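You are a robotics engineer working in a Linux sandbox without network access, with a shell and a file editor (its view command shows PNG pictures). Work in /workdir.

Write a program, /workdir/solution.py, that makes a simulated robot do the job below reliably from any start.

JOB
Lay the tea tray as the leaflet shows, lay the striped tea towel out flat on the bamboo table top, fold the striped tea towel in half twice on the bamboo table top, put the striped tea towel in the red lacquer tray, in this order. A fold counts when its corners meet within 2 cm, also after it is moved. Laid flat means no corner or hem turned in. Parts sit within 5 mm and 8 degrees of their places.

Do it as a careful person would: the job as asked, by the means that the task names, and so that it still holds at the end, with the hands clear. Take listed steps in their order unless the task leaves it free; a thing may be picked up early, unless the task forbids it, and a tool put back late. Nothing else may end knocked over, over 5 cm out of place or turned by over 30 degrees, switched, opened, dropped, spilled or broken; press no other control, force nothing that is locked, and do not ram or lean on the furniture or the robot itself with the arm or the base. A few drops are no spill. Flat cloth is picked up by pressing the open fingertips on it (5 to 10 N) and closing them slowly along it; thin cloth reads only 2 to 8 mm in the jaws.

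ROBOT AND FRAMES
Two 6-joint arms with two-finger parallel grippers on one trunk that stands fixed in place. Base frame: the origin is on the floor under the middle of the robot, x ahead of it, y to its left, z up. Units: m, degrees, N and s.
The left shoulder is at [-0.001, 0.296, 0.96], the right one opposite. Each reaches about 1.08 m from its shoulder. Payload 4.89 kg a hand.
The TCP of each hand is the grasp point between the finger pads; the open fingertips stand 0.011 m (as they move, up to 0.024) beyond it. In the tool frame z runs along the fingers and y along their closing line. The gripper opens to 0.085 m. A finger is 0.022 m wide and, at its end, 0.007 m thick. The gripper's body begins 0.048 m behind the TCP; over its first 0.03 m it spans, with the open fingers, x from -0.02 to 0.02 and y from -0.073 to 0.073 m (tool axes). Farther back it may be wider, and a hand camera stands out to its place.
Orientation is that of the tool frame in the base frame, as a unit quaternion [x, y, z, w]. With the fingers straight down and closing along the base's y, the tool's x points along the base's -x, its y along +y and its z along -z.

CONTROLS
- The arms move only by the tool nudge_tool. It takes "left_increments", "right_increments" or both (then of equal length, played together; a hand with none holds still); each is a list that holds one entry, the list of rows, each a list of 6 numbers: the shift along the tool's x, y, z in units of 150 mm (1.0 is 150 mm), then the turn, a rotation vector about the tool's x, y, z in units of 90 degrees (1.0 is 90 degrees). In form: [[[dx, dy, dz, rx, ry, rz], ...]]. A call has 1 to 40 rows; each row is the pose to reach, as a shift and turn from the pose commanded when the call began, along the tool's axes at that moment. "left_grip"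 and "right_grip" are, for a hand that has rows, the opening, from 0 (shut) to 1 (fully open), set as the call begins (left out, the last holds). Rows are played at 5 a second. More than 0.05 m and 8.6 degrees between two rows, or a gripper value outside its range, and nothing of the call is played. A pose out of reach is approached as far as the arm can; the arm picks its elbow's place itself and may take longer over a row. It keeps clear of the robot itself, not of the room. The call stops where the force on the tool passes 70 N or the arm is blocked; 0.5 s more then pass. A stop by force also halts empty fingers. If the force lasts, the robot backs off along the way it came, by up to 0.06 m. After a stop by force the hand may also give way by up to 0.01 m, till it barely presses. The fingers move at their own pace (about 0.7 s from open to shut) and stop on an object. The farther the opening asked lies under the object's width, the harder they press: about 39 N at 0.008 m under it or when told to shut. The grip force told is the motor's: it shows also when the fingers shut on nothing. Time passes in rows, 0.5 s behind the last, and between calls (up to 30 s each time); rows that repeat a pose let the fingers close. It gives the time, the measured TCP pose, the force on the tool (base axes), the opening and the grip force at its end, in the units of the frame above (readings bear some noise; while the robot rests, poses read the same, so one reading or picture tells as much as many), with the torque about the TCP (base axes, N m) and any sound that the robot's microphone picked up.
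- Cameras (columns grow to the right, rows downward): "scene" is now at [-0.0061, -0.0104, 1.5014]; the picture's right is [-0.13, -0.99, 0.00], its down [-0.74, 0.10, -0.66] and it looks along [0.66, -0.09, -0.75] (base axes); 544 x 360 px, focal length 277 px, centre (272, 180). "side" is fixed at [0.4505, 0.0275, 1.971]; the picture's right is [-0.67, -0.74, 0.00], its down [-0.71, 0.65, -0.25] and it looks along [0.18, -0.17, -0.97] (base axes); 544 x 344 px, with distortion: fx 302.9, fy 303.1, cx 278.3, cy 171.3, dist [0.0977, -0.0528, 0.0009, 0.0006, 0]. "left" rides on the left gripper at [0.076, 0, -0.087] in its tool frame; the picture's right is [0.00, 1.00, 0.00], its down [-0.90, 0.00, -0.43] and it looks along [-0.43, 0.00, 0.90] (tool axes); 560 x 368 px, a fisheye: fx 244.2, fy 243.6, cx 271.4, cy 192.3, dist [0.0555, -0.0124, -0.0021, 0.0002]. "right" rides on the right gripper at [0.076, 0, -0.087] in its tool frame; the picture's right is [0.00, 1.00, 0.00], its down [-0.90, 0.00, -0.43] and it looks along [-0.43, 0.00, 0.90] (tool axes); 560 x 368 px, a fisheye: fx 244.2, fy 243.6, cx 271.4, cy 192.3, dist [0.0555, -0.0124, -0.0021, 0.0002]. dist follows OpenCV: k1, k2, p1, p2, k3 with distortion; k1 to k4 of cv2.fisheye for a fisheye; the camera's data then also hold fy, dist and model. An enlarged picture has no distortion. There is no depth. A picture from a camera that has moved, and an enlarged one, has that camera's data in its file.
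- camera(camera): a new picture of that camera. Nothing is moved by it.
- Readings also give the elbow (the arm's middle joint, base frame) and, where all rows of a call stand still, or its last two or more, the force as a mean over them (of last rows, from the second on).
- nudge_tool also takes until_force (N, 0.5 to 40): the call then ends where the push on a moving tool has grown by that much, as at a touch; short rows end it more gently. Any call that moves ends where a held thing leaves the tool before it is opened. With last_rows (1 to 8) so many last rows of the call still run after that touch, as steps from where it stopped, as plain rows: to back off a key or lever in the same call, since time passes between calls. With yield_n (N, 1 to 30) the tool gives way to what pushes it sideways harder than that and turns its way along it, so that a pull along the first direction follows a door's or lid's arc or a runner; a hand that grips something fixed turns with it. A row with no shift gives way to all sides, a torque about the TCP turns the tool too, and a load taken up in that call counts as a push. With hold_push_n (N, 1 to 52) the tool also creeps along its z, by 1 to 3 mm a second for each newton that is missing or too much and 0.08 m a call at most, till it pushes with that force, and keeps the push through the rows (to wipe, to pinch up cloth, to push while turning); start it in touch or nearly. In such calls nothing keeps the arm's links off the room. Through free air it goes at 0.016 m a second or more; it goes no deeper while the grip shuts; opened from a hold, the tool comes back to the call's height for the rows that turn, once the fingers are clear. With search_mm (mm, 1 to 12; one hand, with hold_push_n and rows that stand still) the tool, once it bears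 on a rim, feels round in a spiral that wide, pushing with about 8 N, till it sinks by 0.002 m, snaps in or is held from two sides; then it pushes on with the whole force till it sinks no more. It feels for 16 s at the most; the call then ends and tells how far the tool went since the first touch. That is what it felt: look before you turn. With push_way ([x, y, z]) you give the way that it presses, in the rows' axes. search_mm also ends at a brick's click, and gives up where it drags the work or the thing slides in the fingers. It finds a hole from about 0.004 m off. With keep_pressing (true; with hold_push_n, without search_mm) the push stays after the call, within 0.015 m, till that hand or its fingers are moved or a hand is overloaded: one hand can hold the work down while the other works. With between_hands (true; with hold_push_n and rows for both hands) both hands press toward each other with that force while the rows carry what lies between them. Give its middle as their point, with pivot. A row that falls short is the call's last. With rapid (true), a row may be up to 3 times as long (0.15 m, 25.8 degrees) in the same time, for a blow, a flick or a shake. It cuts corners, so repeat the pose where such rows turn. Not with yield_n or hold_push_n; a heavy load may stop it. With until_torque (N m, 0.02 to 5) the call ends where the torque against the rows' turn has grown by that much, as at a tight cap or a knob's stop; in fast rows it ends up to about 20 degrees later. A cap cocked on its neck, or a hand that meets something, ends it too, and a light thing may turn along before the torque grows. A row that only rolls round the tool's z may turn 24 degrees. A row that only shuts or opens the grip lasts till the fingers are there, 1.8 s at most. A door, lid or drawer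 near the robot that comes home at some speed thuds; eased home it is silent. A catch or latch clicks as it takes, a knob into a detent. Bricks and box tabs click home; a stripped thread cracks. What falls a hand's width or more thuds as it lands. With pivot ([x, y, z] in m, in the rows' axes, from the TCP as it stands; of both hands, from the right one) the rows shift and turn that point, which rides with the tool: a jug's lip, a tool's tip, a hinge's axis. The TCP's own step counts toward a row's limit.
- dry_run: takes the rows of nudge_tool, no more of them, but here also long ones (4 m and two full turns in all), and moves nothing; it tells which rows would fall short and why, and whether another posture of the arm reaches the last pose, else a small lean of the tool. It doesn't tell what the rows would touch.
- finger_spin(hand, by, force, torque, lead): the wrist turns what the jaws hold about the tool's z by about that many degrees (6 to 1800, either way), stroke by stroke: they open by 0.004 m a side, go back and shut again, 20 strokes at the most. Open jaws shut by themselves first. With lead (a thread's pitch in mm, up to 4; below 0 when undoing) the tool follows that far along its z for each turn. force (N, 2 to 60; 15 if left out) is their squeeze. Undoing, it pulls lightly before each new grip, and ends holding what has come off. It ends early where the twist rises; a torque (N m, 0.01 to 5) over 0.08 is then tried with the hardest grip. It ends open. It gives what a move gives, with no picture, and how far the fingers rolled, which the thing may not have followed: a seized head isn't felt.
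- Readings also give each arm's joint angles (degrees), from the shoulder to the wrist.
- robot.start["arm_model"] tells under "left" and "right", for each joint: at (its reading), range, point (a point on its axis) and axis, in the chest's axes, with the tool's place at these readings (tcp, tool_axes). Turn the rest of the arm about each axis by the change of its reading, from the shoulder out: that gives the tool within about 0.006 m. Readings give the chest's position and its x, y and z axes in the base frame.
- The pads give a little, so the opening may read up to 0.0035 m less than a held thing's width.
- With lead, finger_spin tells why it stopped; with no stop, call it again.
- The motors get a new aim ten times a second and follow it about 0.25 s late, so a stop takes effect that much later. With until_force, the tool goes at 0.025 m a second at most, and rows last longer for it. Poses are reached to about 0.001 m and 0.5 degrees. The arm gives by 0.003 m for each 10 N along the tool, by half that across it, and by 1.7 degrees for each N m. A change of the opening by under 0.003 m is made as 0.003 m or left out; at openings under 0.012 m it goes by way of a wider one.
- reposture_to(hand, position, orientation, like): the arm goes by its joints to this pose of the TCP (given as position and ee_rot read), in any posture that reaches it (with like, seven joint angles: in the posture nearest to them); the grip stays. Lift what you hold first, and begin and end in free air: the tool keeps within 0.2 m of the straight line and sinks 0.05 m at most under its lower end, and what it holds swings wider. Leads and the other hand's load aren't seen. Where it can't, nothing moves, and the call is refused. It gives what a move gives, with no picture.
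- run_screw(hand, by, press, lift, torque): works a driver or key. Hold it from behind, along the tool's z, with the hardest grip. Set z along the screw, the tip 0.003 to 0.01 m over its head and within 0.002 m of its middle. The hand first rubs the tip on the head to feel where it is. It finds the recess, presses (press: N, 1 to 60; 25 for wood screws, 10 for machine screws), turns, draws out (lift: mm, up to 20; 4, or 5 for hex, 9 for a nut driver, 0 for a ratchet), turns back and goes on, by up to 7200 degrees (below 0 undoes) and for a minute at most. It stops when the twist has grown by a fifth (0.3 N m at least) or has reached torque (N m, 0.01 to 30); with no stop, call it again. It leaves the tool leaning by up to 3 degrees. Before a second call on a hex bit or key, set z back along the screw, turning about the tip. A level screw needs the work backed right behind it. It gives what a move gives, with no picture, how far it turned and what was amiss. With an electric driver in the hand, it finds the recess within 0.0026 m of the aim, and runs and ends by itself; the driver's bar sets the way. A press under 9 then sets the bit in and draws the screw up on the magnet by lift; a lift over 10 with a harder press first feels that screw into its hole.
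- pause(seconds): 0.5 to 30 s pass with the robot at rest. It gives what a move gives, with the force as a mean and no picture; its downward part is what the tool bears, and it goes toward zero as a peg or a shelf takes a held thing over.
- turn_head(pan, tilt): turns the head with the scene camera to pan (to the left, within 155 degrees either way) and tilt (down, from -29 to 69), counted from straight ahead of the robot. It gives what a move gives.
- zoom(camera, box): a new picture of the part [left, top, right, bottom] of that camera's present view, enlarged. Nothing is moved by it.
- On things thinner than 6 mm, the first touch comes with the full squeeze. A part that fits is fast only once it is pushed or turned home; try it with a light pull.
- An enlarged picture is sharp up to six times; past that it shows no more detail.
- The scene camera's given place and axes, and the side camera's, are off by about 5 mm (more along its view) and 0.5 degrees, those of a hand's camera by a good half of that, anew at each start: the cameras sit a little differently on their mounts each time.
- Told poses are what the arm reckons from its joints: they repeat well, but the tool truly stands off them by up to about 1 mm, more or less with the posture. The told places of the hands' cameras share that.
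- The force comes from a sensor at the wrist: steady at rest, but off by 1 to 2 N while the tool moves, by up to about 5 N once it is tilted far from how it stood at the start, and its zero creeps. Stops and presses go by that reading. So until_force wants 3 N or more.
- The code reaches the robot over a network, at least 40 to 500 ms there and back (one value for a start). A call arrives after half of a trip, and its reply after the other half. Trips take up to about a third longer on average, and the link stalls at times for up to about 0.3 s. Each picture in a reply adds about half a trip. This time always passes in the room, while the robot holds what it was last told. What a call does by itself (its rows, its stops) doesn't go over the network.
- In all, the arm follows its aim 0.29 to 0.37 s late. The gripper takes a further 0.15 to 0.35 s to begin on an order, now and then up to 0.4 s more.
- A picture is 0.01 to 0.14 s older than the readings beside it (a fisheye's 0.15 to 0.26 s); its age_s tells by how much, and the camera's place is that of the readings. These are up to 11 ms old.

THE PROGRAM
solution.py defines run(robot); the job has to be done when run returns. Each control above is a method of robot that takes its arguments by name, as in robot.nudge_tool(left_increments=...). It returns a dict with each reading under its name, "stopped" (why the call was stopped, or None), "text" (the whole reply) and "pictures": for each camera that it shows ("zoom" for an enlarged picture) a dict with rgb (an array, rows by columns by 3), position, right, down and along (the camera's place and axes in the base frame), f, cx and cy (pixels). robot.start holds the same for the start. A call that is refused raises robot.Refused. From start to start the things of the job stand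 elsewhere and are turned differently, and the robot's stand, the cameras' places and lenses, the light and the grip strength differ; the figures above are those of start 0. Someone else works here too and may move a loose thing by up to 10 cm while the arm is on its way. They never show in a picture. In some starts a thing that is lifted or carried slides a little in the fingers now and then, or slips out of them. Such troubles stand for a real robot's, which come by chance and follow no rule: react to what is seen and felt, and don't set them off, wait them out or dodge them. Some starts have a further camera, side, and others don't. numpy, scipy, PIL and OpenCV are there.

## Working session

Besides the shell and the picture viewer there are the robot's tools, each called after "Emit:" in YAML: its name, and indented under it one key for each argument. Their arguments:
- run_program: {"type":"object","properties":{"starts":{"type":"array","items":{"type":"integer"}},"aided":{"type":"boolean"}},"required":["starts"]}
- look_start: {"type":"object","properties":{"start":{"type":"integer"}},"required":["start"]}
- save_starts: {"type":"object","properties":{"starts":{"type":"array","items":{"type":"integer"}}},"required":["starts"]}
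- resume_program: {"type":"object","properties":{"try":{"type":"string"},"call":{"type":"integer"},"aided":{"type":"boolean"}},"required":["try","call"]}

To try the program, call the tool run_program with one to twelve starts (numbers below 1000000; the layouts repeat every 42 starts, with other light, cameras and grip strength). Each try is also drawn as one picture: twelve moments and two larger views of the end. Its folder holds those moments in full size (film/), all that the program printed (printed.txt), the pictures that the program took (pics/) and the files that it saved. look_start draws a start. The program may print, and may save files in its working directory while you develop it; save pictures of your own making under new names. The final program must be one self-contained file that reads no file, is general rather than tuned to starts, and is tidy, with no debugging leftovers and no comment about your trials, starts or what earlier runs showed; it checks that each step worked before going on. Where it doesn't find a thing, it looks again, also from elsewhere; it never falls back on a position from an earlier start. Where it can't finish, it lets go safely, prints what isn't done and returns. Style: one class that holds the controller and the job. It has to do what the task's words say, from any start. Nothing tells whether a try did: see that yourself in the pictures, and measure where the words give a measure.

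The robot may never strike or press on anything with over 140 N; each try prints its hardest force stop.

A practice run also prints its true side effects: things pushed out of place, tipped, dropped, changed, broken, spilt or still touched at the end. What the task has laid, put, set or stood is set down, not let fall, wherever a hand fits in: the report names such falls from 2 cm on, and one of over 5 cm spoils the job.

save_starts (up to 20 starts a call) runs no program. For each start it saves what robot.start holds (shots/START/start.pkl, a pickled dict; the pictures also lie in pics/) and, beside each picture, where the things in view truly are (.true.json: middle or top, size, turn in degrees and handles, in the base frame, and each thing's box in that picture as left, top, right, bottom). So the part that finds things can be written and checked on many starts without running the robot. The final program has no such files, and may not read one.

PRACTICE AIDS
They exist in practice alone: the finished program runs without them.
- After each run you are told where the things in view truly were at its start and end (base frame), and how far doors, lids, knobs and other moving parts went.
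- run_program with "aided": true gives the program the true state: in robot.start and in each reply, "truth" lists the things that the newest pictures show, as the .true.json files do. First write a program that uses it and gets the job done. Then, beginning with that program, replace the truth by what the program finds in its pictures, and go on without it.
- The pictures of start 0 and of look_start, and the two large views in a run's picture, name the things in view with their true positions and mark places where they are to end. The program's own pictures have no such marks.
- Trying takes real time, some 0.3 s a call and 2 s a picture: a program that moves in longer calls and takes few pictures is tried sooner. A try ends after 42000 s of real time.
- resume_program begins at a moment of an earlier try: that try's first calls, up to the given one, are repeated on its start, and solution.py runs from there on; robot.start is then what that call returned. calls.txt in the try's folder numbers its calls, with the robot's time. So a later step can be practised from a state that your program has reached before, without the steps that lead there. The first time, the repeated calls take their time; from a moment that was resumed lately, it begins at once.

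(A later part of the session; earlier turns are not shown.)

```bash
cd /workdir; cat src/00_head.py src/10_geom.py src/40_ctrl.py src/90_run.py
```

```text
"""Lay the tea tray, then spread the tea towel, fold it twice and put it in the red tray."""
import contextlib

import cv2
import numpy as np
from scipy import ndimage, optimize
from scipy.spatial.transform import Rotation

X, Y, Z = np.eye(3)
HANDS = ("left", "right")
OTHER = {"left": "right", "right": "left"}
SIDE = {"left": 1, "right": -1}
OPEN = 0.085
JOINT_MARGINS = np.array([(3, -3), (3, -3), (18, -5.5), (3, -3), (3, -3), (3, -3)])
TABLE = 0.74
LINK_RADII = np.array([0.07, 0.063, 0.055, 0.05])
WALL_MARGIN = 0.012
# The wrist has to stay ahead of this x or above this z, or it meets the trunk.
TRUNK = (0.25, 0.865)
SHOULDER_ROOM = 0.35
# A colour channel is overexposed above this value.
GLARE = 245

# The tea set. The tray's axes: x along its length toward the cups, y to the left of that.
TRAY_HALF, TRAY_TOP, RECESS_FLOOR = np.array([0.1125, 0.07]), 0.023, 0.018
RECESSES = np.array([(-0.0565, 0.0), (0.0495, -0.026), (0.018, 0.0335), (0.0805, 0.0335)])
RECESS_RADII = (0.0268, 0.0165, 0.0165, 0.0165)
# ring: radius and height of the edge that a part is measured by; grip: width and height of the place
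# where it is held; low: how far down on it the fingers come; play: the room it has in its seat.
PARTS = {
    "teapot": {"radius": 0.033, "height": 0.055, "ring": (0.0204, 0.055), "grip": (0.066, 0.030),
               "low": 0.013, "play": 0.004},
    "lid": {"radius": 0.0245, "height": 0.028, "ring": (0.0248, 0.007), "grip": (0.0146, 0.025),
            "low": 0.015, "play": 0.002},
    "cup": {"radius": 0.025, "height": 0.033, "ring": (0.0252, 0.033), "grip": (0.049, 0.032),
            "low": 0.013, "play": 0.003},
}
# Spout and handle as chains of balls: distance from the pot's axis, height, radius.
SPOUT = np.array([(32, 24, 6.5), (47, 30, 5.2), (56, 50, 3.5)]) / 1000
HANDLE = np.array([(-30, 41, 3.7), (-46, 44, 3.7), (-54, 39, 3.7), (-55, 28, 3.7),
                   (-50, 21, 3.7), (-33, 18, 3.7)]) / 1000
LID_SEAT = 0.048
# The leaflet's order: each part with its recess and its height over the table.
PLACES = (("teapot", 0, RECESS_FLOOR), ("lid", 0, RECESS_FLOOR + LID_SEAT),
          ("cup", 1, RECESS_FLOOR), ("cup", 2, RECESS_FLOOR), ("cup", 3, RECESS_FLOOR))
MAP_STEP = 0.0025
TRAVEL = TABLE + 0.15
GRIP_PLAY = 0.015
HOVER = 0.016
LEFT_REST = np.array([0.5, 0.25, 1.05, 0, 0, 0])

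# The towel: length and width, and the openings that pinch it up and that start a fold.
TOWEL = np.array([0.355, 0.298])
HALVED, QUARTERED = TOWEL / (2, 1), TOWEL / 2
PINCH, CREASE = 0.042, 0.035
# How far an end juts over the table's edge; heading and lean of the fingers that take it; their yaw once it is turned.
JUT, SCOOP, TURNED = 0.025, {"left": (-86, 40), "right": (87, 45)}, {"left": -5, "right": -163}
# The way of a finger under that end: how far inside the corner, how high over the table, and the opening.
SCOOPING = np.array([(-5, 0, 66), (-5, -33, 66), (23, -33, 66), (23, -6, 66),
                     (21, -4, 46), (20, -2, 28), (19, 1, 13), (19, 5, 0)]) / 1000
# The way of an end that is turned over: its share of the towel's length, its height, and its share of the roll.
PAGE = ((0.06, 0.045, 0.2), (0.3, 0.1, 0.5), (0.5, 0.115, 0.6), (0.7, 0.09, 0.7), (0.95, 0.025, 0.95), (1, 0, 1))
# Fingertips that turn the towel on the table have to turn this much farther than it.
SLIP = 1.1
# The folded towel, drawn by a corner, swings about a point this far behind the fingers.
TRAILING = 0.125
# How far to the right each hand goes while it lays the towel down alone.
STREAK = {"left": 0.15, "right": 0.29}
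VIEW_STEP = 0.0015
RED_TRAY, RED_FLOOR, RED_RIM = np.array([0.245, 0.215]), 0.004, 0.018
# The stages of the way along which cloth is laid out, and the fingers' lean at its end.
LAYING, BRUSH = np.array([0, 0.1, 0.25, 0.45, 0.65, 0.85, 1]), 35


def vec(*parts):
    return np.hstack(parts).astype(float)


def norm(v):
    return np.linalg.norm(v, axis=-1)


def unit(v):
    return np.asarray(v, float) / max(norm(v), 1e-9)


def heading(v):
    return np.degrees(np.arctan2(v[1], v[0]))


def towards(degrees):
    return np.stack([np.cos(np.radians(degrees)), np.sin(np.radians(degrees))], -1)


def wrap(degrees, period=360.0):
    return (degrees + period / 2) % period - period / 2


def rot(axis, degrees):
    return cv2.Rodrigues(unit(axis) * np.radians(degrees))[0]


def rotvec(R):
    return Rotation.from_matrix(R).as_rotvec()


def pose(position, yaw=0.0, lean=(0.0, 0.0)):
    """A hand's pose: TCP, turn about the vertical, and the level way (degrees) the fingertips swing."""
    return vec(position, yaw, lean)


def above(p, height):
    return p + vec(height * Z, 0, 0, 0)


def axes(p):
    """The tool's axes at a pose."""
    swing = cv2.Rodrigues(np.radians([p[5], -p[4], 0.0]))[0]
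    return swing @ rot(Z, p[3]) @ np.diag([-1.0, 1.0, -1.0])


def pose_of(position, R):
    lean = unit(R[:2, 2]) * np.degrees(np.arccos(np.clip(-R[2, 2], -1, 1)))
    turn = axes(pose(position, 0.0, lean)).T @ R
    return pose(position, -heading(turn[:2, 0]), lean)


def arm_chain(model, chest):
    """The moving joints of an arm, in the base frame."""
    keep = [i for i, a in enumerate(model["axis"]) if norm(a) > 0.5]
    return {"keep": keep, "at": np.array(model["at"])[keep], "range": np.array(model["range"])[keep],
            "point": np.array(model["point"])[keep] + chest, "axis": [unit(model["axis"][i]) for i in keep],
            "tcp": np.array(model["tcp"]) + chest, "axes": np.array(model["tool_axes"]).T}


def forward(arm, joints):
    """TCP, tool axes, joint points and joint axes of an arm."""
    R, t, points, ways = np.eye(3), np.zeros(3), [], []
    for p, a, angle in zip(arm["point"], arm["axis"], np.radians(joints - arm["at"])):
        points.append(R @ p + t)
        ways.append(R @ a)
        turn = cv2.Rodrigues(a * angle)[0]
        t, R = t + R @ (p - turn @ p), R @ turn
    return R @ arm["tcp"] + t, R @ arm["axes"], np.array(points), np.array(ways)


def inverse(arm, p, joints):
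    """Joint angles for a pose, well inside their ranges and near the given ones, or None."""
    R, (low, high) = axes(p), (arm["range"] + JOINT_MARGINS).T
    for _ in range(30):
        tcp, now, points, ways = forward(arm, joints)
        error = vec(p[:3] - tcp, 0.3 * cv2.Rodrigues(R @ now.T)[0].ravel())
        if norm(error) < 5e-4:
            return joints
        J = np.vstack([np.cross(ways, tcp - points).T, 0.3 * ways.T])
        step = np.degrees(np.linalg.solve(J.T @ J + 1e-4 * np.eye(6), J.T @ error))
        joints = np.clip(joints + step * min(1, 30 / np.abs(step).max()), low, high)
    return None


def fingertip(opening):
    """How far the fingertips stand beyond the TCP."""
    return np.sqrt(0.055 ** 2 - (opening / 2 - 0.006) ** 2) - 0.030


def tip_pose(spot, yaw, lean, opening):
    """The pose at which the fingertips have their lowest edge at a spot."""
    p = pose(spot, yaw, lean)
    R = axes(p)
    p[:3] += np.abs(R[2, :2]) @ (0.011, opening / 2 + 0.007) * Z - fingertip(opening) * R[:, 2]
    return p


def laying_track(end, way, length, drag):
    """Fingertip places that lay hanging cloth out behind them, so that its hem trails from the first touch."""
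    height = np.array([1.02, 0.95, 0.83, 0.62, 0.36, 0.1, 0]) * length
    return end + np.outer((LAYING - 1) * (length + drag), way) + np.outer(height, Z)


def trailing_track(start, goal, last):
    """Fingertip places that draw the folded towel by its near left corner over a rim, to arrive with a heading;
    and how far the towel has swung round at each of them."""
    way = vec(towards(last), 0)
    knots = [start, start + (0.03, 0.055, 0.01), np.maximum(goal - 0.24 * way, start + (0.03, 0.075, 0.027)),
             goal - 0.07 * way + 0.022 * Z, goal]
    spots = np.vstack([np.linspace(a, b, 7)[1:] for a, b in zip(knots, knots[1:])])
    axle, swings = start[:2] + TRAILING * towards(-40), []
    for spot in spots[:, :2]:
        axle = spot + TRAILING * unit(axle - spot)
        swings.append(wrap(heading(axle - spot) + 40))
    return spots, swings


def finger_sections(opening):
    """Cross-sections (z, half width, inner y, outer y) of a finger, from its tip back."""
    tip, y = fingertip(opening), opening / 2
    return [(tip, 0.011, y, y + 0.007), (tip - 0.037, 0.0135, y, y + 0.017),
            (tip - 0.05, 0.018, y, y + 0.03), (-0.078, 0.02, 0.035, 0.073)]


def hand_hull(opening):
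    """Points on the outside of the gripper and its camera, in the tool's axes."""
    sections = np.array(finger_sections(opening))
    sections = np.vstack([np.linspace(a, b, 4) for a, b in zip(sections, sections[1:])])
    fingers = [(a * x, side * y, z) for z, x, *ys in sections for y in ys for a in (-1, 0, 1) for side in (-1, 1)]
    body = [(*0.04 * towards(a), z) for a in range(0, 360, 45) for z in (-0.08, -0.12)]
    camera = [(0.076 + x, y, -0.095 + z) for x in (-0.02, 0.03) for y in (-0.025, 0, 0.025) for z in (-0.025, 0.02)]
    return np.array(fingers + body + camera)


def arm_balls(arm, joints):
    """The forearm and the wrist as balls: rows of x, y, z and radius."""
    tcp, R, points, _ = forward(arm, joints)
    chain = [*points[2:5], tcp - 0.242 * R[:, 2], tcp - 0.12 * R[:, 2]]
    balls = np.vstack([np.linspace(a + 0.02 * unit(a - b), b, 10) for a, b in zip(chain, chain[1:])])
    return np.c_[balls, np.full(len(balls), 0.05)]


class TeaJob:
    """The controller and the job. A step that can't be done raises RuntimeError."""

    def __init__(self, robot):
        self.robot = robot
        self.first = self.now = robot.start
        chest = np.array(robot.start["chest position"])
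        self.arm = {h: arm_chain(robot.start["arm_model"][h], chest) for h in HANDS}
        self.mount = {h: np.zeros(6) for h in HANDS}
        self.wall = None
        self.front = None
        self.back = None
        self.tray = None
        self.seated = {}
        self.red_tray = None
        self.lane = None

    # ---------------------------------------------------------------- moving

    def call(self, name, **arguments):
        reply = getattr(self.robot, name)(**arguments)
        if "left_position" in reply:
            self.now = reply
        return reply

    def frame(self, hand):
        return np.array(self.now[hand + "_position"]), Rotation.from_quat(self.now[hand + "_ee_rot"]).as_matrix()

    def at(self, hand):
        return pose_of(*self.frame(hand))

    def tip(self, hand):
        tcp, R = self.frame(hand)
        return tcp + fingertip(self.opening(hand)) * R[:, 2]

    def opening(self, hand):
        return self.now[hand + "_gripper_width"]

    def joints(self, hand):
        return np.array(self.now[hand + "_joint angles"])[self.arm[hand]["keep"]]

    def posture(self, hand, p):
        """The joint angles at a pose; None if it is out of reach."""
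        arm = self.arm[hand]
        seed = arm["at"].copy()
        seed[-1] += np.sign(arm["axis"][-1][2]) * (p[3] - pose_of(arm["tcp"], arm["axes"])[3])
        return inverse(arm, p, seed)

    def gap_between(self, poses):
        """How far the two arms stay from each other at their poses."""
        a, b = (np.vstack([arm_balls(self.arm[h], self.posture(h, p)),
                           np.pad(p[:3] + hand_hull(PINCH) @ axes(p).T, ((0, 0), (0, 1)))]) for h, p in poses.items())
        return (norm(a[:, None, :3] - b[:, :3]) - a[:, 3:] - b[:, 3]).min()

    def wall_room(self, hand, p, opening=OPEN):
        """How far arm and hand stay from the wall at a pose; None if it is out of reach."""
        arm, joints = self.arm[hand], self.posture(hand, p)
        if joints is None:
            return None
        if self.wall is None:
            return np.inf
        points = forward(arm, joints)[2]
        if (points[4, ::2] < TRUNK).all() or norm(points[4] - self.arm[OTHER[hand]]["point"][0]) < SHOULDER_ROOM:
            return None
        return min((points[2:, 1] - LINK_RADII).min(), (p[:3] + hand_hull(opening) @ axes(p).T)[:, 1].min()) - self.wall

    def possible(self, hand, p, opening=OPEN, margin=WALL_MARGIN):
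        room = self.wall_room(hand, p, opening)
        return room is not None and room >= margin

    def leaned(self, hand, spot, yaw=0.0, lean=(0.0, 0.0), opening=OPEN):
        """A pose with the fingertips at a spot, leaning as little more as reach and wall require."""
        outward = unit(spot[:2] - self.arm[hand]["point"][0][:2])
        more = [d * way for d in range(5, 61, 5) for way in (outward, -Y[:2], unit(outward - Y[:2]), -outward)]
        for extra in [np.zeros(2)] + more:
            p = tip_pose(spot, yaw, lean + extra, opening)
            if self.possible(hand, p, opening):
                return p
        raise RuntimeError(f"the {hand} hand can't reach {np.round(spot, 2)}")

    def move(self, paths, speed=0.22, turn=38.0, grip=None, hold=0, **options):
        """Leads one or both hands through lists of poses; tells why they were stopped, or None."""
        knots = {h: np.vstack([self.at(h), path]) for h, path in paths.items()}
        seconds = 1e-3
        for k in knots.values():
            d = np.diff(k, axis=0)
            swing = np.hypot(d[:, 3], norm(d[:, 4:])) + 0.3 * np.minimum(np.abs(d[:, 3]), norm(d[:, 4:]))
            seconds = np.maximum(seconds, np.maximum(norm(d[:, :3]) / speed, swing / turn))
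        times = vec(0, np.cumsum(seconds))
        count = int(np.ceil(times[-1] * 5))
        steps = np.ones(1) if times[-1] < 0.1 else vec(0.5, np.ones(count - 1), 0.5)
        moments = np.cumsum(vec(steps, np.zeros(hold))) / steps.sum() * times[-1]
        rows = {h: np.stack([np.interp(moments, times, c) for c in k.T], 1) for h, k in knots.items()}
        return self.play(rows, grip, **options)

    def play(self, rows, grip=None, **options):
        for hand, poses in rows.items():
            limit = min(0.002, (self.wall_room(hand, self.at(hand), self.opening(hand)) or 0) - 0.002)
            rooms = [self.wall_room(hand, p, self.opening(hand)) for p in poses[::-3]]
            if any(room is not None and room < limit for room in rooms):
                raise RuntimeError(f"the {hand} arm's way leads into the wall")
        count = len(next(iter(rows.values())))
        for part in np.array_split(np.arange(count), int(np.ceil(count / 40))):
            arguments = dict(options)
            for hand, poses in rows.items():
                tcp, R = self.frame(hand)
                arguments[hand + "_increments"] = [[
                    vec((p[:3] - tcp) @ R / 0.15, rotvec(R.T @ axes(p)) / (np.pi / 2)).tolist() for p in poses[part]]]
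                if grip is not None:
                    arguments[hand + "_grip"] = float(np.clip(grip / OPEN, 0, 1))
            stopped = self.call("nudge_tool", **arguments)["stopped"]
            if stopped:
                return stopped
            if not options and any(norm((self.at(h) - poses[part[-1]])[:3]) > 0.025 for h, poses in rows.items()):
                return "out of reach"
        return None

    def go(self, hand, *path, **how):
        return self.move({hand: path}, **how)

    def shifted(self, hand, by):
        return self.at(hand) + vec(by, 0, 0, 0)

    def set_grip(self, hands, opening, **how):
        return self.move({h: [self.at(h)] for h in hands}, grip=opening, **how)

    # ---------------------------------------------------------------- looking

    def look(self, hand, at=None, radius=None):
        """A picture from a hand's camera; with a point and a radius, an enlarged one of that spot."""
        tcp, R = self.frame(hand)
        if at is None:
            pic = self.call("camera", camera=hand)["pictures"][hand]
        else:
            pic = self.call("zoom", camera=hand, box=self.zoom_box(hand, at, radius))["pictures"]["zoom"]
        pic = remounted(pic, self.mount[hand])
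        ahead = [b for b in self.arm_blocks(OTHER[hand]) if ((b - pic["position"]) @ pic["along"]).min() > 0.02]
        pic["mask"] = unhidden(pic, [*(tcp + finger_blocks(self.opening(hand)) @ R.T), *ahead])
        pic["tone"] = toned(pic["rgb"], pic["mask"])
        return pic

    def arm_blocks(self, hand):
        tcp, R = self.frame(hand)
        hull = hand_hull(self.opening(hand))
        ball = [vec(np.cos(up) * towards(a), np.sin(up)) for a in range(0, 360, 45) for up in (-1, 0, 1)]
        return [*(tcp + finger_blocks(self.opening(hand)) @ R.T), tcp + hull[hull[:, 2] < -0.069] @ R.T,
                *(b[:3] + 1.1 * b[3] * np.array(ball) for b in arm_balls(self.arm[hand], self.joints(hand)))]

    def zoom_box(self, hand, at, radius):
        first, (tcp, R) = self.first, self.frame(hand)
        wide = first["pictures"][hand]
        spot = first[hand + "_position"] + Rotation.from_quat(first[hand + "_ee_rot"]).apply((at - tcp) @ R)
        size = np.array(wide["rgb"].shape[1::-1])
        half = np.clip(wide["f"] * np.arctan(radius / norm(spot - wide["position"])), 35, size[1] / 2)
        middle = np.clip(project(wide, spot), half, size - half)
        return [int(v) for v in vec(middle - half, middle + half)]


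def run(robot):
    TeaJob(robot).work()
```

```bash
cd /workdir; cat src/60_cloth.py | head -260
```

```text
    # ---------------------------------------------------------------- handling cloth

    def rest(self, hand):
        spot = vec(self.front + 0.05, self.wall + 0.54 + 0.35 * SIDE[hand], 1.0)
        if norm(self.tip(hand) - spot) > 0.03:
            self.travel({hand: self.leaned(hand, spot)})

    def look_down(self, centre, height, radius):
        """An enlarged picture of a spot on the table, from the right camera that high over it."""
        self.rest("left")
        spot = vec(centre[0] + 0.076 - 0.1 * height, centre[1], TABLE + height - 0.1)
        self.travel({"right": self.leaned("right", spot)}, TABLE + 0.11, grip=OPEN)
        return self.look("right", vec(centre, TABLE), radius)

    def survey(self):
        """The towel as it lies; if it isn't on the free strip, it is sought round about."""
        for x, y in ((0.2, 0.03), (0.25, 0.22), (0.3, -0.15), (0.1, 0.1)):
            centre = vec(self.front + x, self.lane + y)
            view = towel_view(self.look_down(centre, 0.47, 0.31), centre, 0.31, self.front, self.back)
            if covered(view) > 0.08:
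                return view
        raise RuntimeError("the towel was not found")

    def find_red_tray(self):
        """Finds the red tray, and the middle of the free strip between it and the tea tray."""
        for x, y in ((0.22, 0.68), (0.15, 0.66), (0.3, 0.68), (0.22, 0.6)):
            centre = vec(self.front + x, self.wall + y)
            found = find_red_tray(self.look_down(centre, 0.45, 0.31), centre)
            if found:
                middle, turn = self.red_tray = found
                self.lane = (self.tray[1] + TRAY_HALF[0] + middle[1] - np.abs(towards(90 - turn)) @ RED_TRAY / 2) / 2
                return found
        raise RuntimeError("the red tray was not found")

    def obstacles(self):
        """How high things stand that the fingers must keep off; beyond the table's edge they can't press."""
        points = map_points()
        rim = np.abs(depth_in(self.red_tray, points) - 0.003) < 0.003
        low = np.maximum(RED_RIM * rim, 0.004 * (points[..., 0] < self.front - 0.012))
        return widened(np.maximum(self.fixtures(), TABLE + low), 0.007)

    def pinch_pose(self, hand, spot, ridge, yaw=0.0, tilt=0.0, opening=PINCH, askew=0):
        """The pose that pinches up a ridge with that heading, as near to a yaw and a tilt as can be, or None."""
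        ground, yaw = self.obstacles(), yaw + wrap(ridge - yaw, 180)
        swept = np.vstack([hand_hull(width) for width in np.linspace(0, opening, 3)])
        changes = [(turn, more) for turn in range(-askew, askew + 1, 15) for more in range(-40, 41, 10)
                   if abs(tilt + more) < 46 and abs(yaw + turn) < 170]
        for turn, more in sorted(changes, key=lambda change: np.hypot(1.5 * change[0], change[1])):
            lean = towards(yaw + turn) * (tilt + more)
            place = spot + towards(ridge) * 0.012 * abs(turn) / 45 + 0.008 * unit(lean)
            p = tip_pose(vec(place, TABLE + 0.002), yaw + turn, lean, opening)
            hull = p[:3] + swept @ axes(p).T
            if (hull[:, 2] > map_height(ground, hull)).all() and self.possible(hand, above(p, 0.03), opening):
                return p
        return None

    def corner_pose(self, hand, tip, along, inward, yaw):
        """The pose that pinches a ridge along one hem of a corner, or else in some other way."""
        for ridge, across in ((along, inward), (inward, along)):
            p = self.pinch_pose(hand, tip + 0.018 * ridge + 0.03 * across, heading(ridge), yaw)
            if p is not None:
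                return p
        return self.end_pose(hand, tip, unit(along + inward), yaw)

    def end_pose(self, hand, tip, inward, yaw):
        """The pose that gathers up an end of the towel, whatever its shape."""
        return self.pinch_pose(hand, tip + 0.028 * inward, heading(inward), yaw, 10, askew=45)

    def can_take(self, poses):
        return all(p is not None for p in poses.values()) and self.gap_between(poses) > 0.015

    def hover(self, poses, opening):
        if any(p is None for p in poses.values()):
            raise RuntimeError("the towel lies where the fingers can't get at it")
        self.travel({h: above(p, 0.03) for h, p in poses.items()}, TABLE + 0.1, grip=opening)

    def press(self, poses, force, **how):
        self.move({h: [above(p, 0.002)] for h, p in poses.items()}, speed=0.05)
        self.set_grip(poses, None, hold=6, hold_push_n=force, **how)

    def lift_off(self, hands, by=0.05 * Z, speed=0.1):
        self.move({h: [self.in_reach(h, self.shifted(h, by))] for h in hands}, speed)

    def ease_off(self, hands):
        """Lifts fingertips that have pressed on cloth, slowly, so that it doesn't cling to them."""
        self.lift_off(hands, 0.014 * Z, speed=0.007)
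        self.lift_off(hands, 0.03 * Z)

    def let_go(self, hands):
        self.set_grip(hands, 0.05, hold=4)
        self.lift_off(hands)

    def pinch(self, poses, opening=PINCH):
        """Presses the open fingertips on the cloth and shuts them along it; a hand that gets none tries again."""
        self.hover(poses, opening)
        empty = poses
        for _ in range(2):
            self.press(empty, 8)
            self.set_grip(empty, 0, hold=5, hold_push_n=8)
            empty = {h: p for h, p in empty.items() if h not in self.holding()}
            if not empty:
                return
            self.move({h: [above(p, 0.012)] for h, p in empty.items()}, speed=0.05, hold=1)
            self.set_grip(empty, opening, hold=3)
        self.let_go(poses)
        raise RuntimeError("the fingers got no hold of the towel")

    def holding(self):
        return [h for h in HANDS if 0.0008 < self.opening(h) < 0.018]

    def carry(self, paths, speed=0.2, **how):
        stopped = self.move(paths, speed, **how)
        if set(paths) - set(self.holding()):
            raise RuntimeError("the towel has left the fingers")
        if stopped and "until_force" not in how:
            raise RuntimeError(f"the towel was held up ({stopped})")

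    def side_by_side(self, track, span, yaws):
        return {h: [self.leaned(h, spot + SIDE[h] * span / 2 * Y, yaws[h], opening=0) for spot in track] for h in HANDS}

    def hang_taut(self, spot, longest, yaws):
        """Lifts the towel between both hands and draws it taut; tells how far apart they then are."""
        apart = self.tip("left") - self.tip("right")
        span = np.clip(norm(apart), 0.14, longest) - 0.015
        halfway = (apart + span * Y) / 2
        bulge = pose((span * unit(halfway) - halfway) / 2)
        self.carry({h: [lifted, (lifted + end) / 2 + SIDE[h] * bulge, end]
                    for h, (end,) in self.side_by_side([spot], span, yaws).items()
                    for lifted in [self.shifted(h, 0.05 * Z)]}, hold=2)
        self.carry(self.side_by_side([spot], longest, yaws), speed=0.008 + (longest - span) / 25, until_force=3.5)
        return self.tip("left")[1] - self.tip("right")[1] - 0.005

    def put_towel_down(self):
        """Lays whatever hangs in the fingers in a streak on the free strip, and lets go."""
        hands = self.holding()
        if not hands:
            return
        for hand in set(HANDS) - set(hands):
            self.let_go([hand])
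            self.rest(hand)
        middle = np.mean([self.tip(h) for h in hands], axis=0)
        depth = min(0.26, 0.71 - self.front) if "left" in hands else 0.26
        streak = -vec(depth, STREAK[hands[0]] if len(hands) == 1 else 0, 0)
        end = vec(self.front + 0.11, self.lane + 0.56 * streak[1], TABLE + 0.015)
        track = laying_track(end, unit(streak), norm(streak), 0)
        lifted = [vec(spot[:2], TABLE + (0.48 if len(hands) == 1 else 0.35)) for spot in (middle, track[0])]
        self.move({h: [self.leaned(h, spot + (self.tip(h) - middle) * (1, 1, 0), self.at(h)[3], opening=0)
                       for spot in (*lifted, *track)] for h in hands}, speed=0.15)
        self.let_go(hands)

    def recover(self, trouble):
        """Frees the hands after a step has failed, and looks for the red tray unless the towel hides it."""
        print(f"Taking the towel anew: {trouble}.")
        self.put_towel_down()
        with contextlib.suppress(RuntimeError):
            self.find_red_tray()

    # ---------------------------------------------------------------- spreading the towel

    def spread_towel(self, lying):
        """Looks at the towel and works on it, again and again till it lies flat; gives its corners."""
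        done = [lying]
        for _ in range(30):
            view = self.survey()
            sheet = lies_as(view, TOWEL, 0.012, 0.035)
            gaps = np.zeros(4) if sheet is None else corner_gaps(view, sheet)
            curled = np.flatnonzero(gaps > (max(0.0088, 0.0005 * len(done)) if done[-1] == "stroked" else 0.0052))
            if sheet is not None and len(curled) == 0:
                return sheet
            try:
                if done[-1] == "doubled":
                    self.put_leaflet_back(view)
                if len(curled) and done[-1] != "stroked":
                    done.append("stroked")
                    for k in curled:
                        self.stroke_out(sheet, k, gaps[k])
                else:
                    done.append(self.open_further(view, done, turn_over=len(curled) > 0))
            except RuntimeError as trouble:
                done.append("shaken")
                self.recover(trouble)
        raise RuntimeError("the towel would not lie flat")

    def put_leaflet_back(self, view):
        """If the towel has dragged the leaflet into the free strip, pushes its foot back to where it stood."""
        paper = view["points"][view["paper"] & (view["points"][..., 1] > self.lane - 0.13)]
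        if paper[:, 0].min(initial=np.inf) > self.back - 0.025:
            return
        foot = paper[paper[:, 0].argmin()]
        start, end = (self.leaned("right", vec(x, foot[1] - 0.025, TABLE + 0.006), opening=0)
                      for x in (foot[0] - 0.03, self.back - 0.008))
        self.hover({"right": start}, 0)
        self.go("right", start, end, until_force=8)
        self.lift_off(["right"], 0.04 * (Z - X))

    def open_further(self, view, done, turn_over):
        """Takes the towel by the best hold that it offers and lays it anew; tells how it was laid.
        The edge that trailed last is the cleanest; taken by its near edge, the towel is drawn in face down."""
        drawn = done[-1] == "drawn"
        ends = edge_ends(view, -X if drawn or turn_over else X) if lies_open(view) else None
        whole = ends and norm(ends["left"][0] - ends["right"][0]) > TOWEL[1] - (0.05 if drawn else 0.025)
        if whole and drawn:
            self.lay_flat(self.take_edge(ends))
            return "flat"
        if whole and done[-5:].count("flat") < 2:
            yaws = self.take_edge(ends)
        else:
            yaws = done[-1] == "doubled" and self.take_short_edge(view)
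        if yaws:
            self.draw_over_edge(yaws)
            return "drawn"
        if done[-1] == "doubled":
            ends_free = covered(view) > 0.56 and done[-2] != "doubled"
        else:
            ends_free = (done[-1] in ("heaped", "drawn") or done[-4:] == 2 * ["shaken", "trailed"]
                         or extent(view) > (0.38 if done[-1] == "folded" else 0.34))
        if ends_free and self.take_ends(view, slant=(0, 0.15, -0.15)[done.count("doubled") % 3]):
            self.lay_doubled()
            return "doubled"
        trailed = done[-1] in ("doubled", "shaken")
        if trailed:
            self.take_outermost(view, 45 if done[-1] == "shaken" else 90 * (-1) ** len(done), 0.01)
        else:
            self.take_top_layer(view)
        self.put_towel_down()
        return "trailed" if trailed else "shaken"

    def take_outermost(self, view, way, inset):
        """Pinches the towel with one hand, as far out toward a heading as can be, that far inside its outline."""
        depth = VIEW_STEP * ndimage.distance_transform_edt(view["towel"])
        cloth = view["points"][depth > min(inset, 0.8 * depth.max())][:, :2]
        for spot in cloth[np.argsort(-cloth @ towards(way))][::150]:
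            hand = "left" if spot[1] > self.lane + (0.23 if spot[0] < self.front + 0.15 else 0.15) else "right"
            p = self.pinch_pose(hand, spot, way, askew=90)
            if p is not None:
                self.rest(OTHER[hand])
                self.pinch({hand: p})
                return hand
        raise RuntimeError("the towel lies where it can't be pinched")

    def take_top_layer(self, view):
        """Pinches one layer alone if it can, so that the folds fall open when it is lifted."""
        for way in (135, 45, -45) if covered(view) > 0.4 else (45, 135, -45):
            if self.holding():
                self.let_go(self.holding())
            hand = self.take_outermost(view, way, 0.035)
            self.lift_off([hand], 0.03 * Z)
            if hand in self.holding() and self.opening(hand) < 0.0028:
                return

    def take_ends(self, view, slant):
        """Pinches two ends of the towel that lie far apart, whatever its shape; tells whether it could.
        The slant favours one diagonal, so that a hem that was caught doubled hangs free the next time."""
        line, own = outline(view)
        line = line[own & (line[:, 0] > self.front + 0.015)]
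        if len(line) == 0:
            return False
        pairs = [{h: end_of(view, line, SIDE[h] * towards(way)) for h in HANDS} for way in range(30, 166, 15)]
        spans = np.array([ends["left"][0] - ends["right"][0] for ends in pairs])
```

```bash
cd /workdir; sed -n 261,510p src/60_cloth.py
```

```text
        for k in np.argsort(slant * spans[:, 0] - norm(spans), kind="stable"):
            turn = wrap(heading(spans[k]) - 90)
            poses = {h: self.end_pose(h, *pairs[k][h], np.clip(turn - 75 * SIDE[h], -100, 100)) for h in HANDS}
            if abs(turn) < 95 and self.can_take(poses):
                self.pinch(poses)
                return True
        return False

    def lay_doubled(self):
        """Lays the towel down doubled along the line between the hands, so that a corner trails."""
        yaws, depth = {h: -90 * SIDE[h] for h in HANDS}, TOWEL.prod() / norm(TOWEL)
        track = laying_track(vec(self.front + 0.07, self.lane, TABLE + 0.015), -X, depth, 0.05)
        span = self.hang_taut(track[0] + (-0.08, 0.06, 0.07), norm(TOWEL) - 0.03, yaws)
        # A wide span passes left of the tea tray, and ends right of a red tray that stands near the edge.
        back = np.interp(self.red_tray[0][0] - self.front, (0.22, 0.26), (2, 1))
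        aside = max(span / 2 - 0.16, 0) * (1 - back * LAYING ** 2)
        self.carry(self.side_by_side(track + np.outer(aside, Y), span, yaws), speed=0.15)
        self.let_go(HANDS)

    def take_short_edge(self, view):
        """Pinches a corner and the far end of its short edge; gives the yaws that square it up, or None."""
        for hand, tip, along, inward, end in short_edges(view):
            turn = wrap(-90 * SIDE[hand] - heading(along))
            yaws = {h: np.clip(-45 * SIDE[h] - turn, -70, 70) for h in HANDS}
            poses = {hand: self.corner_pose(hand, tip, inward, along, yaws[hand]),
                     OTHER[hand]: self.end_pose(OTHER[hand], *end, yaws[OTHER[hand]])}
            if abs(turn) < 110 and self.can_take(poses):
                self.pinch(poses)
                return {h: np.clip(p[3] + turn, -140, 140) for h, p in poses.items()}
        return None

    def take_edge(self, ends):
        """Pinches both corners of an edge; gives the hands' yaws that square it up."""
        poses = {h: self.corner_pose(h, *end, -89 * SIDE[h]) for h, end in ends.items()}
        self.pinch(poses)
        return {h: poses[h][3] + wrap(-90 * SIDE[h] - heading(end[1])) for h, end in ends.items()}

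    def draw_over_edge(self, yaws):
        """Lets the towel hang in front of the table and draws it in over the edge, which smooths it."""
        edge = vec(self.front, self.lane, TABLE)
        span = self.hang_taut(edge + (0.1, 0, 0.37), TOWEL[1] - 0.03, yaws)
        track = edge + [(-0.05, 0, 0.36), (-0.05, 0, 0.15), (0.06, 0, 0.04), (0.2, 0, 0.025), (0.345, 0, 0.015)]
        self.carry(self.side_by_side(track, span, yaws), speed=0.15)
        self.let_go(HANDS)

    def lay_flat(self, yaws):
        """Lays the towel out toward the robot, lets the held hem unroll over the table's edge and slides it in."""
        edge = vec(self.front, self.lane, TABLE)
        track = [*laying_track(edge + (0.04, 0, 0.02), -X, 0.3, 0.04), edge + (-0.008, 0, 0.018)]
        span = self.hang_taut(edge + (0.25, 0, 0.36), TOWEL[1] - 0.03, yaws)
        self.carry(self.side_by_side([track[0] + 0.03 * Z], span, yaws), speed=0.12, hold=3)
        self.carry(self.side_by_side(track, span, yaws), speed=0.15, hold=1)
        self.let_go(HANDS)
        poses = {h: self.leaned(h, edge + (0.34, 0.11 * SIDE[h], 0.001), -60 * SIDE[h], opening=0) - pose(0.09 * X)
                 for h in HANDS}
        self.hover(poses, 0)
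        self.press(poses, 5)
        room = min(0.08, self.back - self.front - 0.318)
        self.move({h: [self.shifted(h, room * X)] for h in HANDS}, speed=0.05, hold=2, hold_push_n=5)
        self.ease_off(HANDS)

    def stroke_out(self, sheet, k, gap):
        """Strokes a curled corner outward with the shut fingertips, while the other hand holds the towel down."""
        hand, other = HANDS if k > 1 else HANDS[::-1]
        outward = unit(unit(sheet[k] - sheet[k - 1]) + unit(sheet[k] - sheet[k - 3]))
        corner = self.leaned(hand, vec(sheet[k], TABLE + 0.0045), wrap(heading(outward) + 90, 180), opening=0)
        start, end = (corner - pose(vec(inside * outward, 0)) for inside in (0.022 + 2 * gap, 0.006))
        pin = self.leaned(other, vec(sheet[k - 2] + 0.06 * outward, TABLE + 0.001), -60 * SIDE[other], opening=0)
        self.hover({hand: start, other: pin}, 0)
        self.press({other: pin}, 7, keep_pressing=True)
        self.go(hand, start, speed=0.04, hold=2)
        self.go(hand, end, speed=0.02, hold=1)
        self.set_grip([hand], None, hold=6, hold_push_n=6)
        self.ease_off(HANDS)

    # ---------------------------------------------------------------- folding the towel

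    def first_fold(self, sheet):
        """Pinches the towel at both ends of its middle line and lifts it till the halves hang together.
        They are drawn in over the table's edge, behind fingertips that lean like a brush."""
        ends = {"left": sheet[2:].mean(0) + (0.003, 0), "right": sheet[:2].mean(0) + (0.0025, 0)}
        ridge = unit(ends["left"] - ends["right"])
        self.pinch({h: self.pinch_pose(h, ends[h] - 0.02 * SIDE[h] * ridge, heading(ridge), -90 * SIDE[h], 0, CREASE)
                    for h in HANDS}, CREASE)
        span, edge = norm(self.tip("left") - self.tip("right")) - 0.001, vec(self.front, self.lane, TABLE)
        track = ((0.18, 0.19, 0), (-0.06, 0.2, 0), (-0.06, 0.08, 0), (0.04, 0.035, 10), (0.12, 0.02, 25), (0.2, 0.006, BRUSH))
        paths = {h: [self.leaned(h, edge + (x, SIDE[h] * span / 2, z), -90 * SIDE[h], -lean * X[:2], 0)
                     for x, z, lean in track] for h in HANDS}
        self.carry({h: path[:2] for h, path in paths.items()}, speed=0.12, hold=3)
        self.carry({h: path[2:] for h, path in paths.items()}, speed=0.1)
        self.slip_off(HANDS, 0.03 * (Z + X))
        return self.folded(HALVED)

    def slide(self, spot, yaw, track):
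        """Presses the open left fingertips on the towel at a spot, and leads them through places and turns."""
        track = np.vstack([vec(spot, 0), track])
        for tilt in (0, 10, 20):
            path = [tip_pose(vec(x, y, TABLE + 0.005), yaw + turn, tilt * towards(yaw + turn), OPEN)
                    for x, y, turn in track]
            if all(self.possible("left", above(p, 0.03)) for p in path):
                break
        self.rest("right")
        self.hover({"left": path[0]}, OPEN)
        self.press({"left": path[0]}, 9)
        sunk = self.at("left")[2] - path[0][2]
        self.go("left", *(above(p, sunk) for p in path[1:]), speed=0.05, turn=25, hold=1, hold_push_n=9)
        self.ease_off(["left"])

    def turn_to_edge(self, sheet, size, sense, side):
        """Gives the folded towel a quarter turn, and slides it till its near end juts over the table's edge."""
        turn = SLIP * (90 + 90 * sense - heading(sheet[2:].sum(0) - sheet[:2].sum(0)))
        lengths = norm(sheet[[2, 3]] - sheet[[1, 0]])[::-sense, None]
        track = ((0.16, self.lane, 0.33), (0.18, self.lane, 0.67), (0.17, side, 1))
        self.slide(sheet.mean(0), -25 - 45 * sense, [(self.front + x, y, share * turn) for x, y, share in track])
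        sheet = self.folded(size, slack=0.03)
        for tolerance in (0.005, 0.007, 0.009):
            end, turn = sheet[[0, 3]].mean(0), 90 - heading(sheet[3] - sheet[0])
            self.slide(end + 0.07 * towards(-turn), -turn, [(self.front + 0.069 - JUT, side, turn)])
            sheet = self.folded(size, slack=0.04, blunt=0.04)
            # The jutting end droops, so its corners are reckoned from the far ones.
            sheet[[0, 3]] = sheet[[1, 2]] + lengths * unit(sheet[0] + sheet[3] - sheet[1] - sheet[2])
            if np.abs(sheet[[0, 3], 0] + JUT - self.front).max() < tolerance:
                return sheet
        raise RuntimeError("the towel would not come to lie at the table's edge")

    def scoop_poses(self, hand, side, best, leaning, lower=-1):
        """The poses that lead the lower finger down beside a jutting corner, under it, and up with it."""
        for lean, way in [(leaning - less, best - SIDE[hand] * off) for less in (0, 5) for off in range(0, 19, 2)]:
            # A hand that has to lean over the table keeps its knuckle above it.
            poses, deepest = [], -0.01 if abs(way) > 92 else -np.inf
            for inside, height, opening in SCOOPING:
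                spot = vec(self.front, side - inside * SIDE[hand], TABLE + max(height, deepest))
                p = pose(spot, way + 90 * lower, lean * towards(way))
                p = p - pose(axes(p) @ (0, lower * opening / 2, fingertip(opening)))
                hull = p[:3] + hand_hull(opening) @ axes(p).T
                lowest = hull[hull[:, 2] < TABLE + 0.003]
                poses.append(p + pose((self.front - 0.002 - lowest[:, 0].max()) * X))
            if all(self.possible(hand, p, PINCH) for p in [above(poses[0], 0.06), *poses]):
                return poses
        raise RuntimeError(f"the {hand} hand can't reach under the towel's end")

    def scoop(self, poses):
        """Takes jutting corners by their faces."""
        self.travel({h: way[0] for h, way in poses.items()}, TABLE + 0.1, grip=SCOOPING[0][2])
        for stage, (_, _, opening) in enumerate(SCOOPING[1:], 1):
            # Cloth that settles between the closing fingers may stop a move once.
            if all(self.move({h: [way[stage]] for h, way in poses.items()}, 0.05, grip=opening, hold=1 if opening else 3)
                   for _ in range(2)):
                raise RuntimeError("a hand was stopped at the table's edge")
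        if set(poses) - set(self.holding()):
            raise RuntimeError("the fingers missed the towel's end")

    def second_fold(self, sheet):
        """Takes one end of the towel by its corners and turns it over like a page."""
        sheet = self.turn_to_edge(sheet, HALVED[::-1], -1, self.lane + 0.04)
        corners = {"left": sheet[3], "right": sheet[0]}
        self.scoop({h: self.scoop_poses(h, corner[1], *SCOOP[h]) for h, corner in corners.items()})
        half, paths = (self.tip("left")[1] - self.tip("right")[1]) / 2 - 0.001, {}
        for hand, (way, lean) in SCOOP.items():
            start = self.tip(hand) - 0.003 * SIDE[hand] * Y
            end = vec(sheet[1:3].mean(0) + SIDE[hand] * half * unit(sheet[2] - sheet[1]), TABLE + 0.006)
            end[:2] += corners[hand][0] - start[0] + 0.001, 0.002
            held, last = vec(way - 90, lean * towards(way)), vec(TURNED[hand], 0, -BRUSH * SIDE[hand])
            turns = [held + rolled * (last - held) for _, _, rolled in PAGE]
            paths[hand] = [self.leaned(hand, start + share * (end - start) + height * Z, turn[0], turn[1:], 0)
                           for (share, height, _), turn in zip(PAGE, turns)]
        self.carry(paths, speed=0.1, hold=1)
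        self.set_grip(HANDS, 0.02, hold=4)
        self.move({h: [self.shifted(h, (0, 0.032 * SIDE[h], 0.008))] for h in HANDS}, speed=0.05)
        return self.folded(QUARTERED[::-1])

    def slip_off(self, hands, by):
        """Opens the fingers just enough to leave a fold lying, and draws them away."""
        self.move({h: [self.shifted(h, 0.007 * Z)] for h in hands}, speed=0.01, grip=0.022, hold=4)
        self.lift_off(hands, by, speed=0.06)

    def folded(self, size, **tolerances):
        sheet = lies_as(self.survey(), size, **tolerances)
        if sheet is None:
            raise RuntimeError("the fold came out uneven")
        return sheet

    def put_in_tray(self, sheet):
        """Takes the folded towel where its corners meet and draws it low over the rim, so that it never hangs.
        It trails like a cart, and so comes square in the tray at the end of a pull along the diagonal."""
        sheet = self.turn_to_edge(sheet, QUARTERED, 1, self.lane)
        middle, turn = self.find_red_tray()
        self.rest("right")
        self.scoop({"left": self.scoop_poses("left", sheet[3, 1], -45, 40, lower=1)})
        yaw, goal = self.at("left")[3], vec(middle, TABLE) + rot(Z, turn) @ (0.05, 0.068, 0.013)
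        spots, swings = min((trailing_track(self.tip("left"), goal, turn + way) for way in range(38, 58, 2)),
                            key=lambda track: abs(track[1][-1] - turn + 87))
        path = [self.leaned("left", spot, yaw + swing, BRUSH * towards(yaw + swing - 90), 0)
                for spot, swing in zip(spots, swings)]
        self.carry({"left": path}, speed=0.06, turn=25, hold=1)
        self.slip_off(["left"], vec(0.025 * towards(turn + 45), 0.035))
        self.settle_in_tray()

    def settle_in_tray(self):
        """Sees that the towel lies folded within the tray, and slides it to the middle if it hangs over the rim."""
        for _ in range(3):
            middle = self.red_tray[0]
            pic = self.look_down(middle - (0, 0.08), 0.45, 0.25)
            view = towel_view(pic, middle, 0.2, self.front, height=RED_FLOOR + 0.004)
            sheet = lies_as(view, QUARTERED[::-1], over=(0.007, 0.012))
            if sheet is None:
                break
            middle, turn = self.red_tray = find_red_tray(pic, middle) or self.find_red_tray()
            if depth_in(self.red_tray, sheet).min() > -0.003:
                return
            spin = turn + 90 - heading(sheet[2:].sum(0) - sheet[:2].sum(0))
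            self.slide(sheet.mean(0), 0, [vec(middle + 0.008 * unit(middle - sheet.mean(0)), spin)])
        raise RuntimeError("the towel came to lie untidily in the tray")

    # ---------------------------------------------------------------- the job

    def put_towel_away(self):
        self.find_red_tray()
        for lying in ["heaped"] + 5 * ["folded"]:
            try:
                return self.put_in_tray(self.second_fold(self.first_fold(self.spread_towel(lying))))
            except RuntimeError as trouble:
                self.recover(trouble)
        raise RuntimeError("the towel would not stay neatly folded")

    def work(self):
        """Does the steps in their order; where one can't be finished, lets go and says what isn't done."""
        steps = (("finding the table and the tea tray", self.find_workplace, self.put_part_down),
                 ("laying the tea tray", self.lay_tea_tray, self.put_part_down),
                 ("spreading and folding the towel into the red tray", self.put_towel_away, self.put_towel_down),
                 ("seeing that the tea tray is still laid", self.lay_tea_tray, self.put_part_down))
        troubles = (RuntimeError, self.robot.Refused)
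        for number, (_, step, let_go) in enumerate(steps):
            try:
                step()
            except troubles as trouble:
                print(f"Stopped, as {trouble}. Not done: {'; '.join(name for name, _, _ in steps[number:])}.")
                with contextlib.suppress(*troubles):
                    let_go()
                break
        for hand in HANDS if self.tray is not None else ():
            with contextlib.suppress(*troubles):
                self.rest(hand)
```

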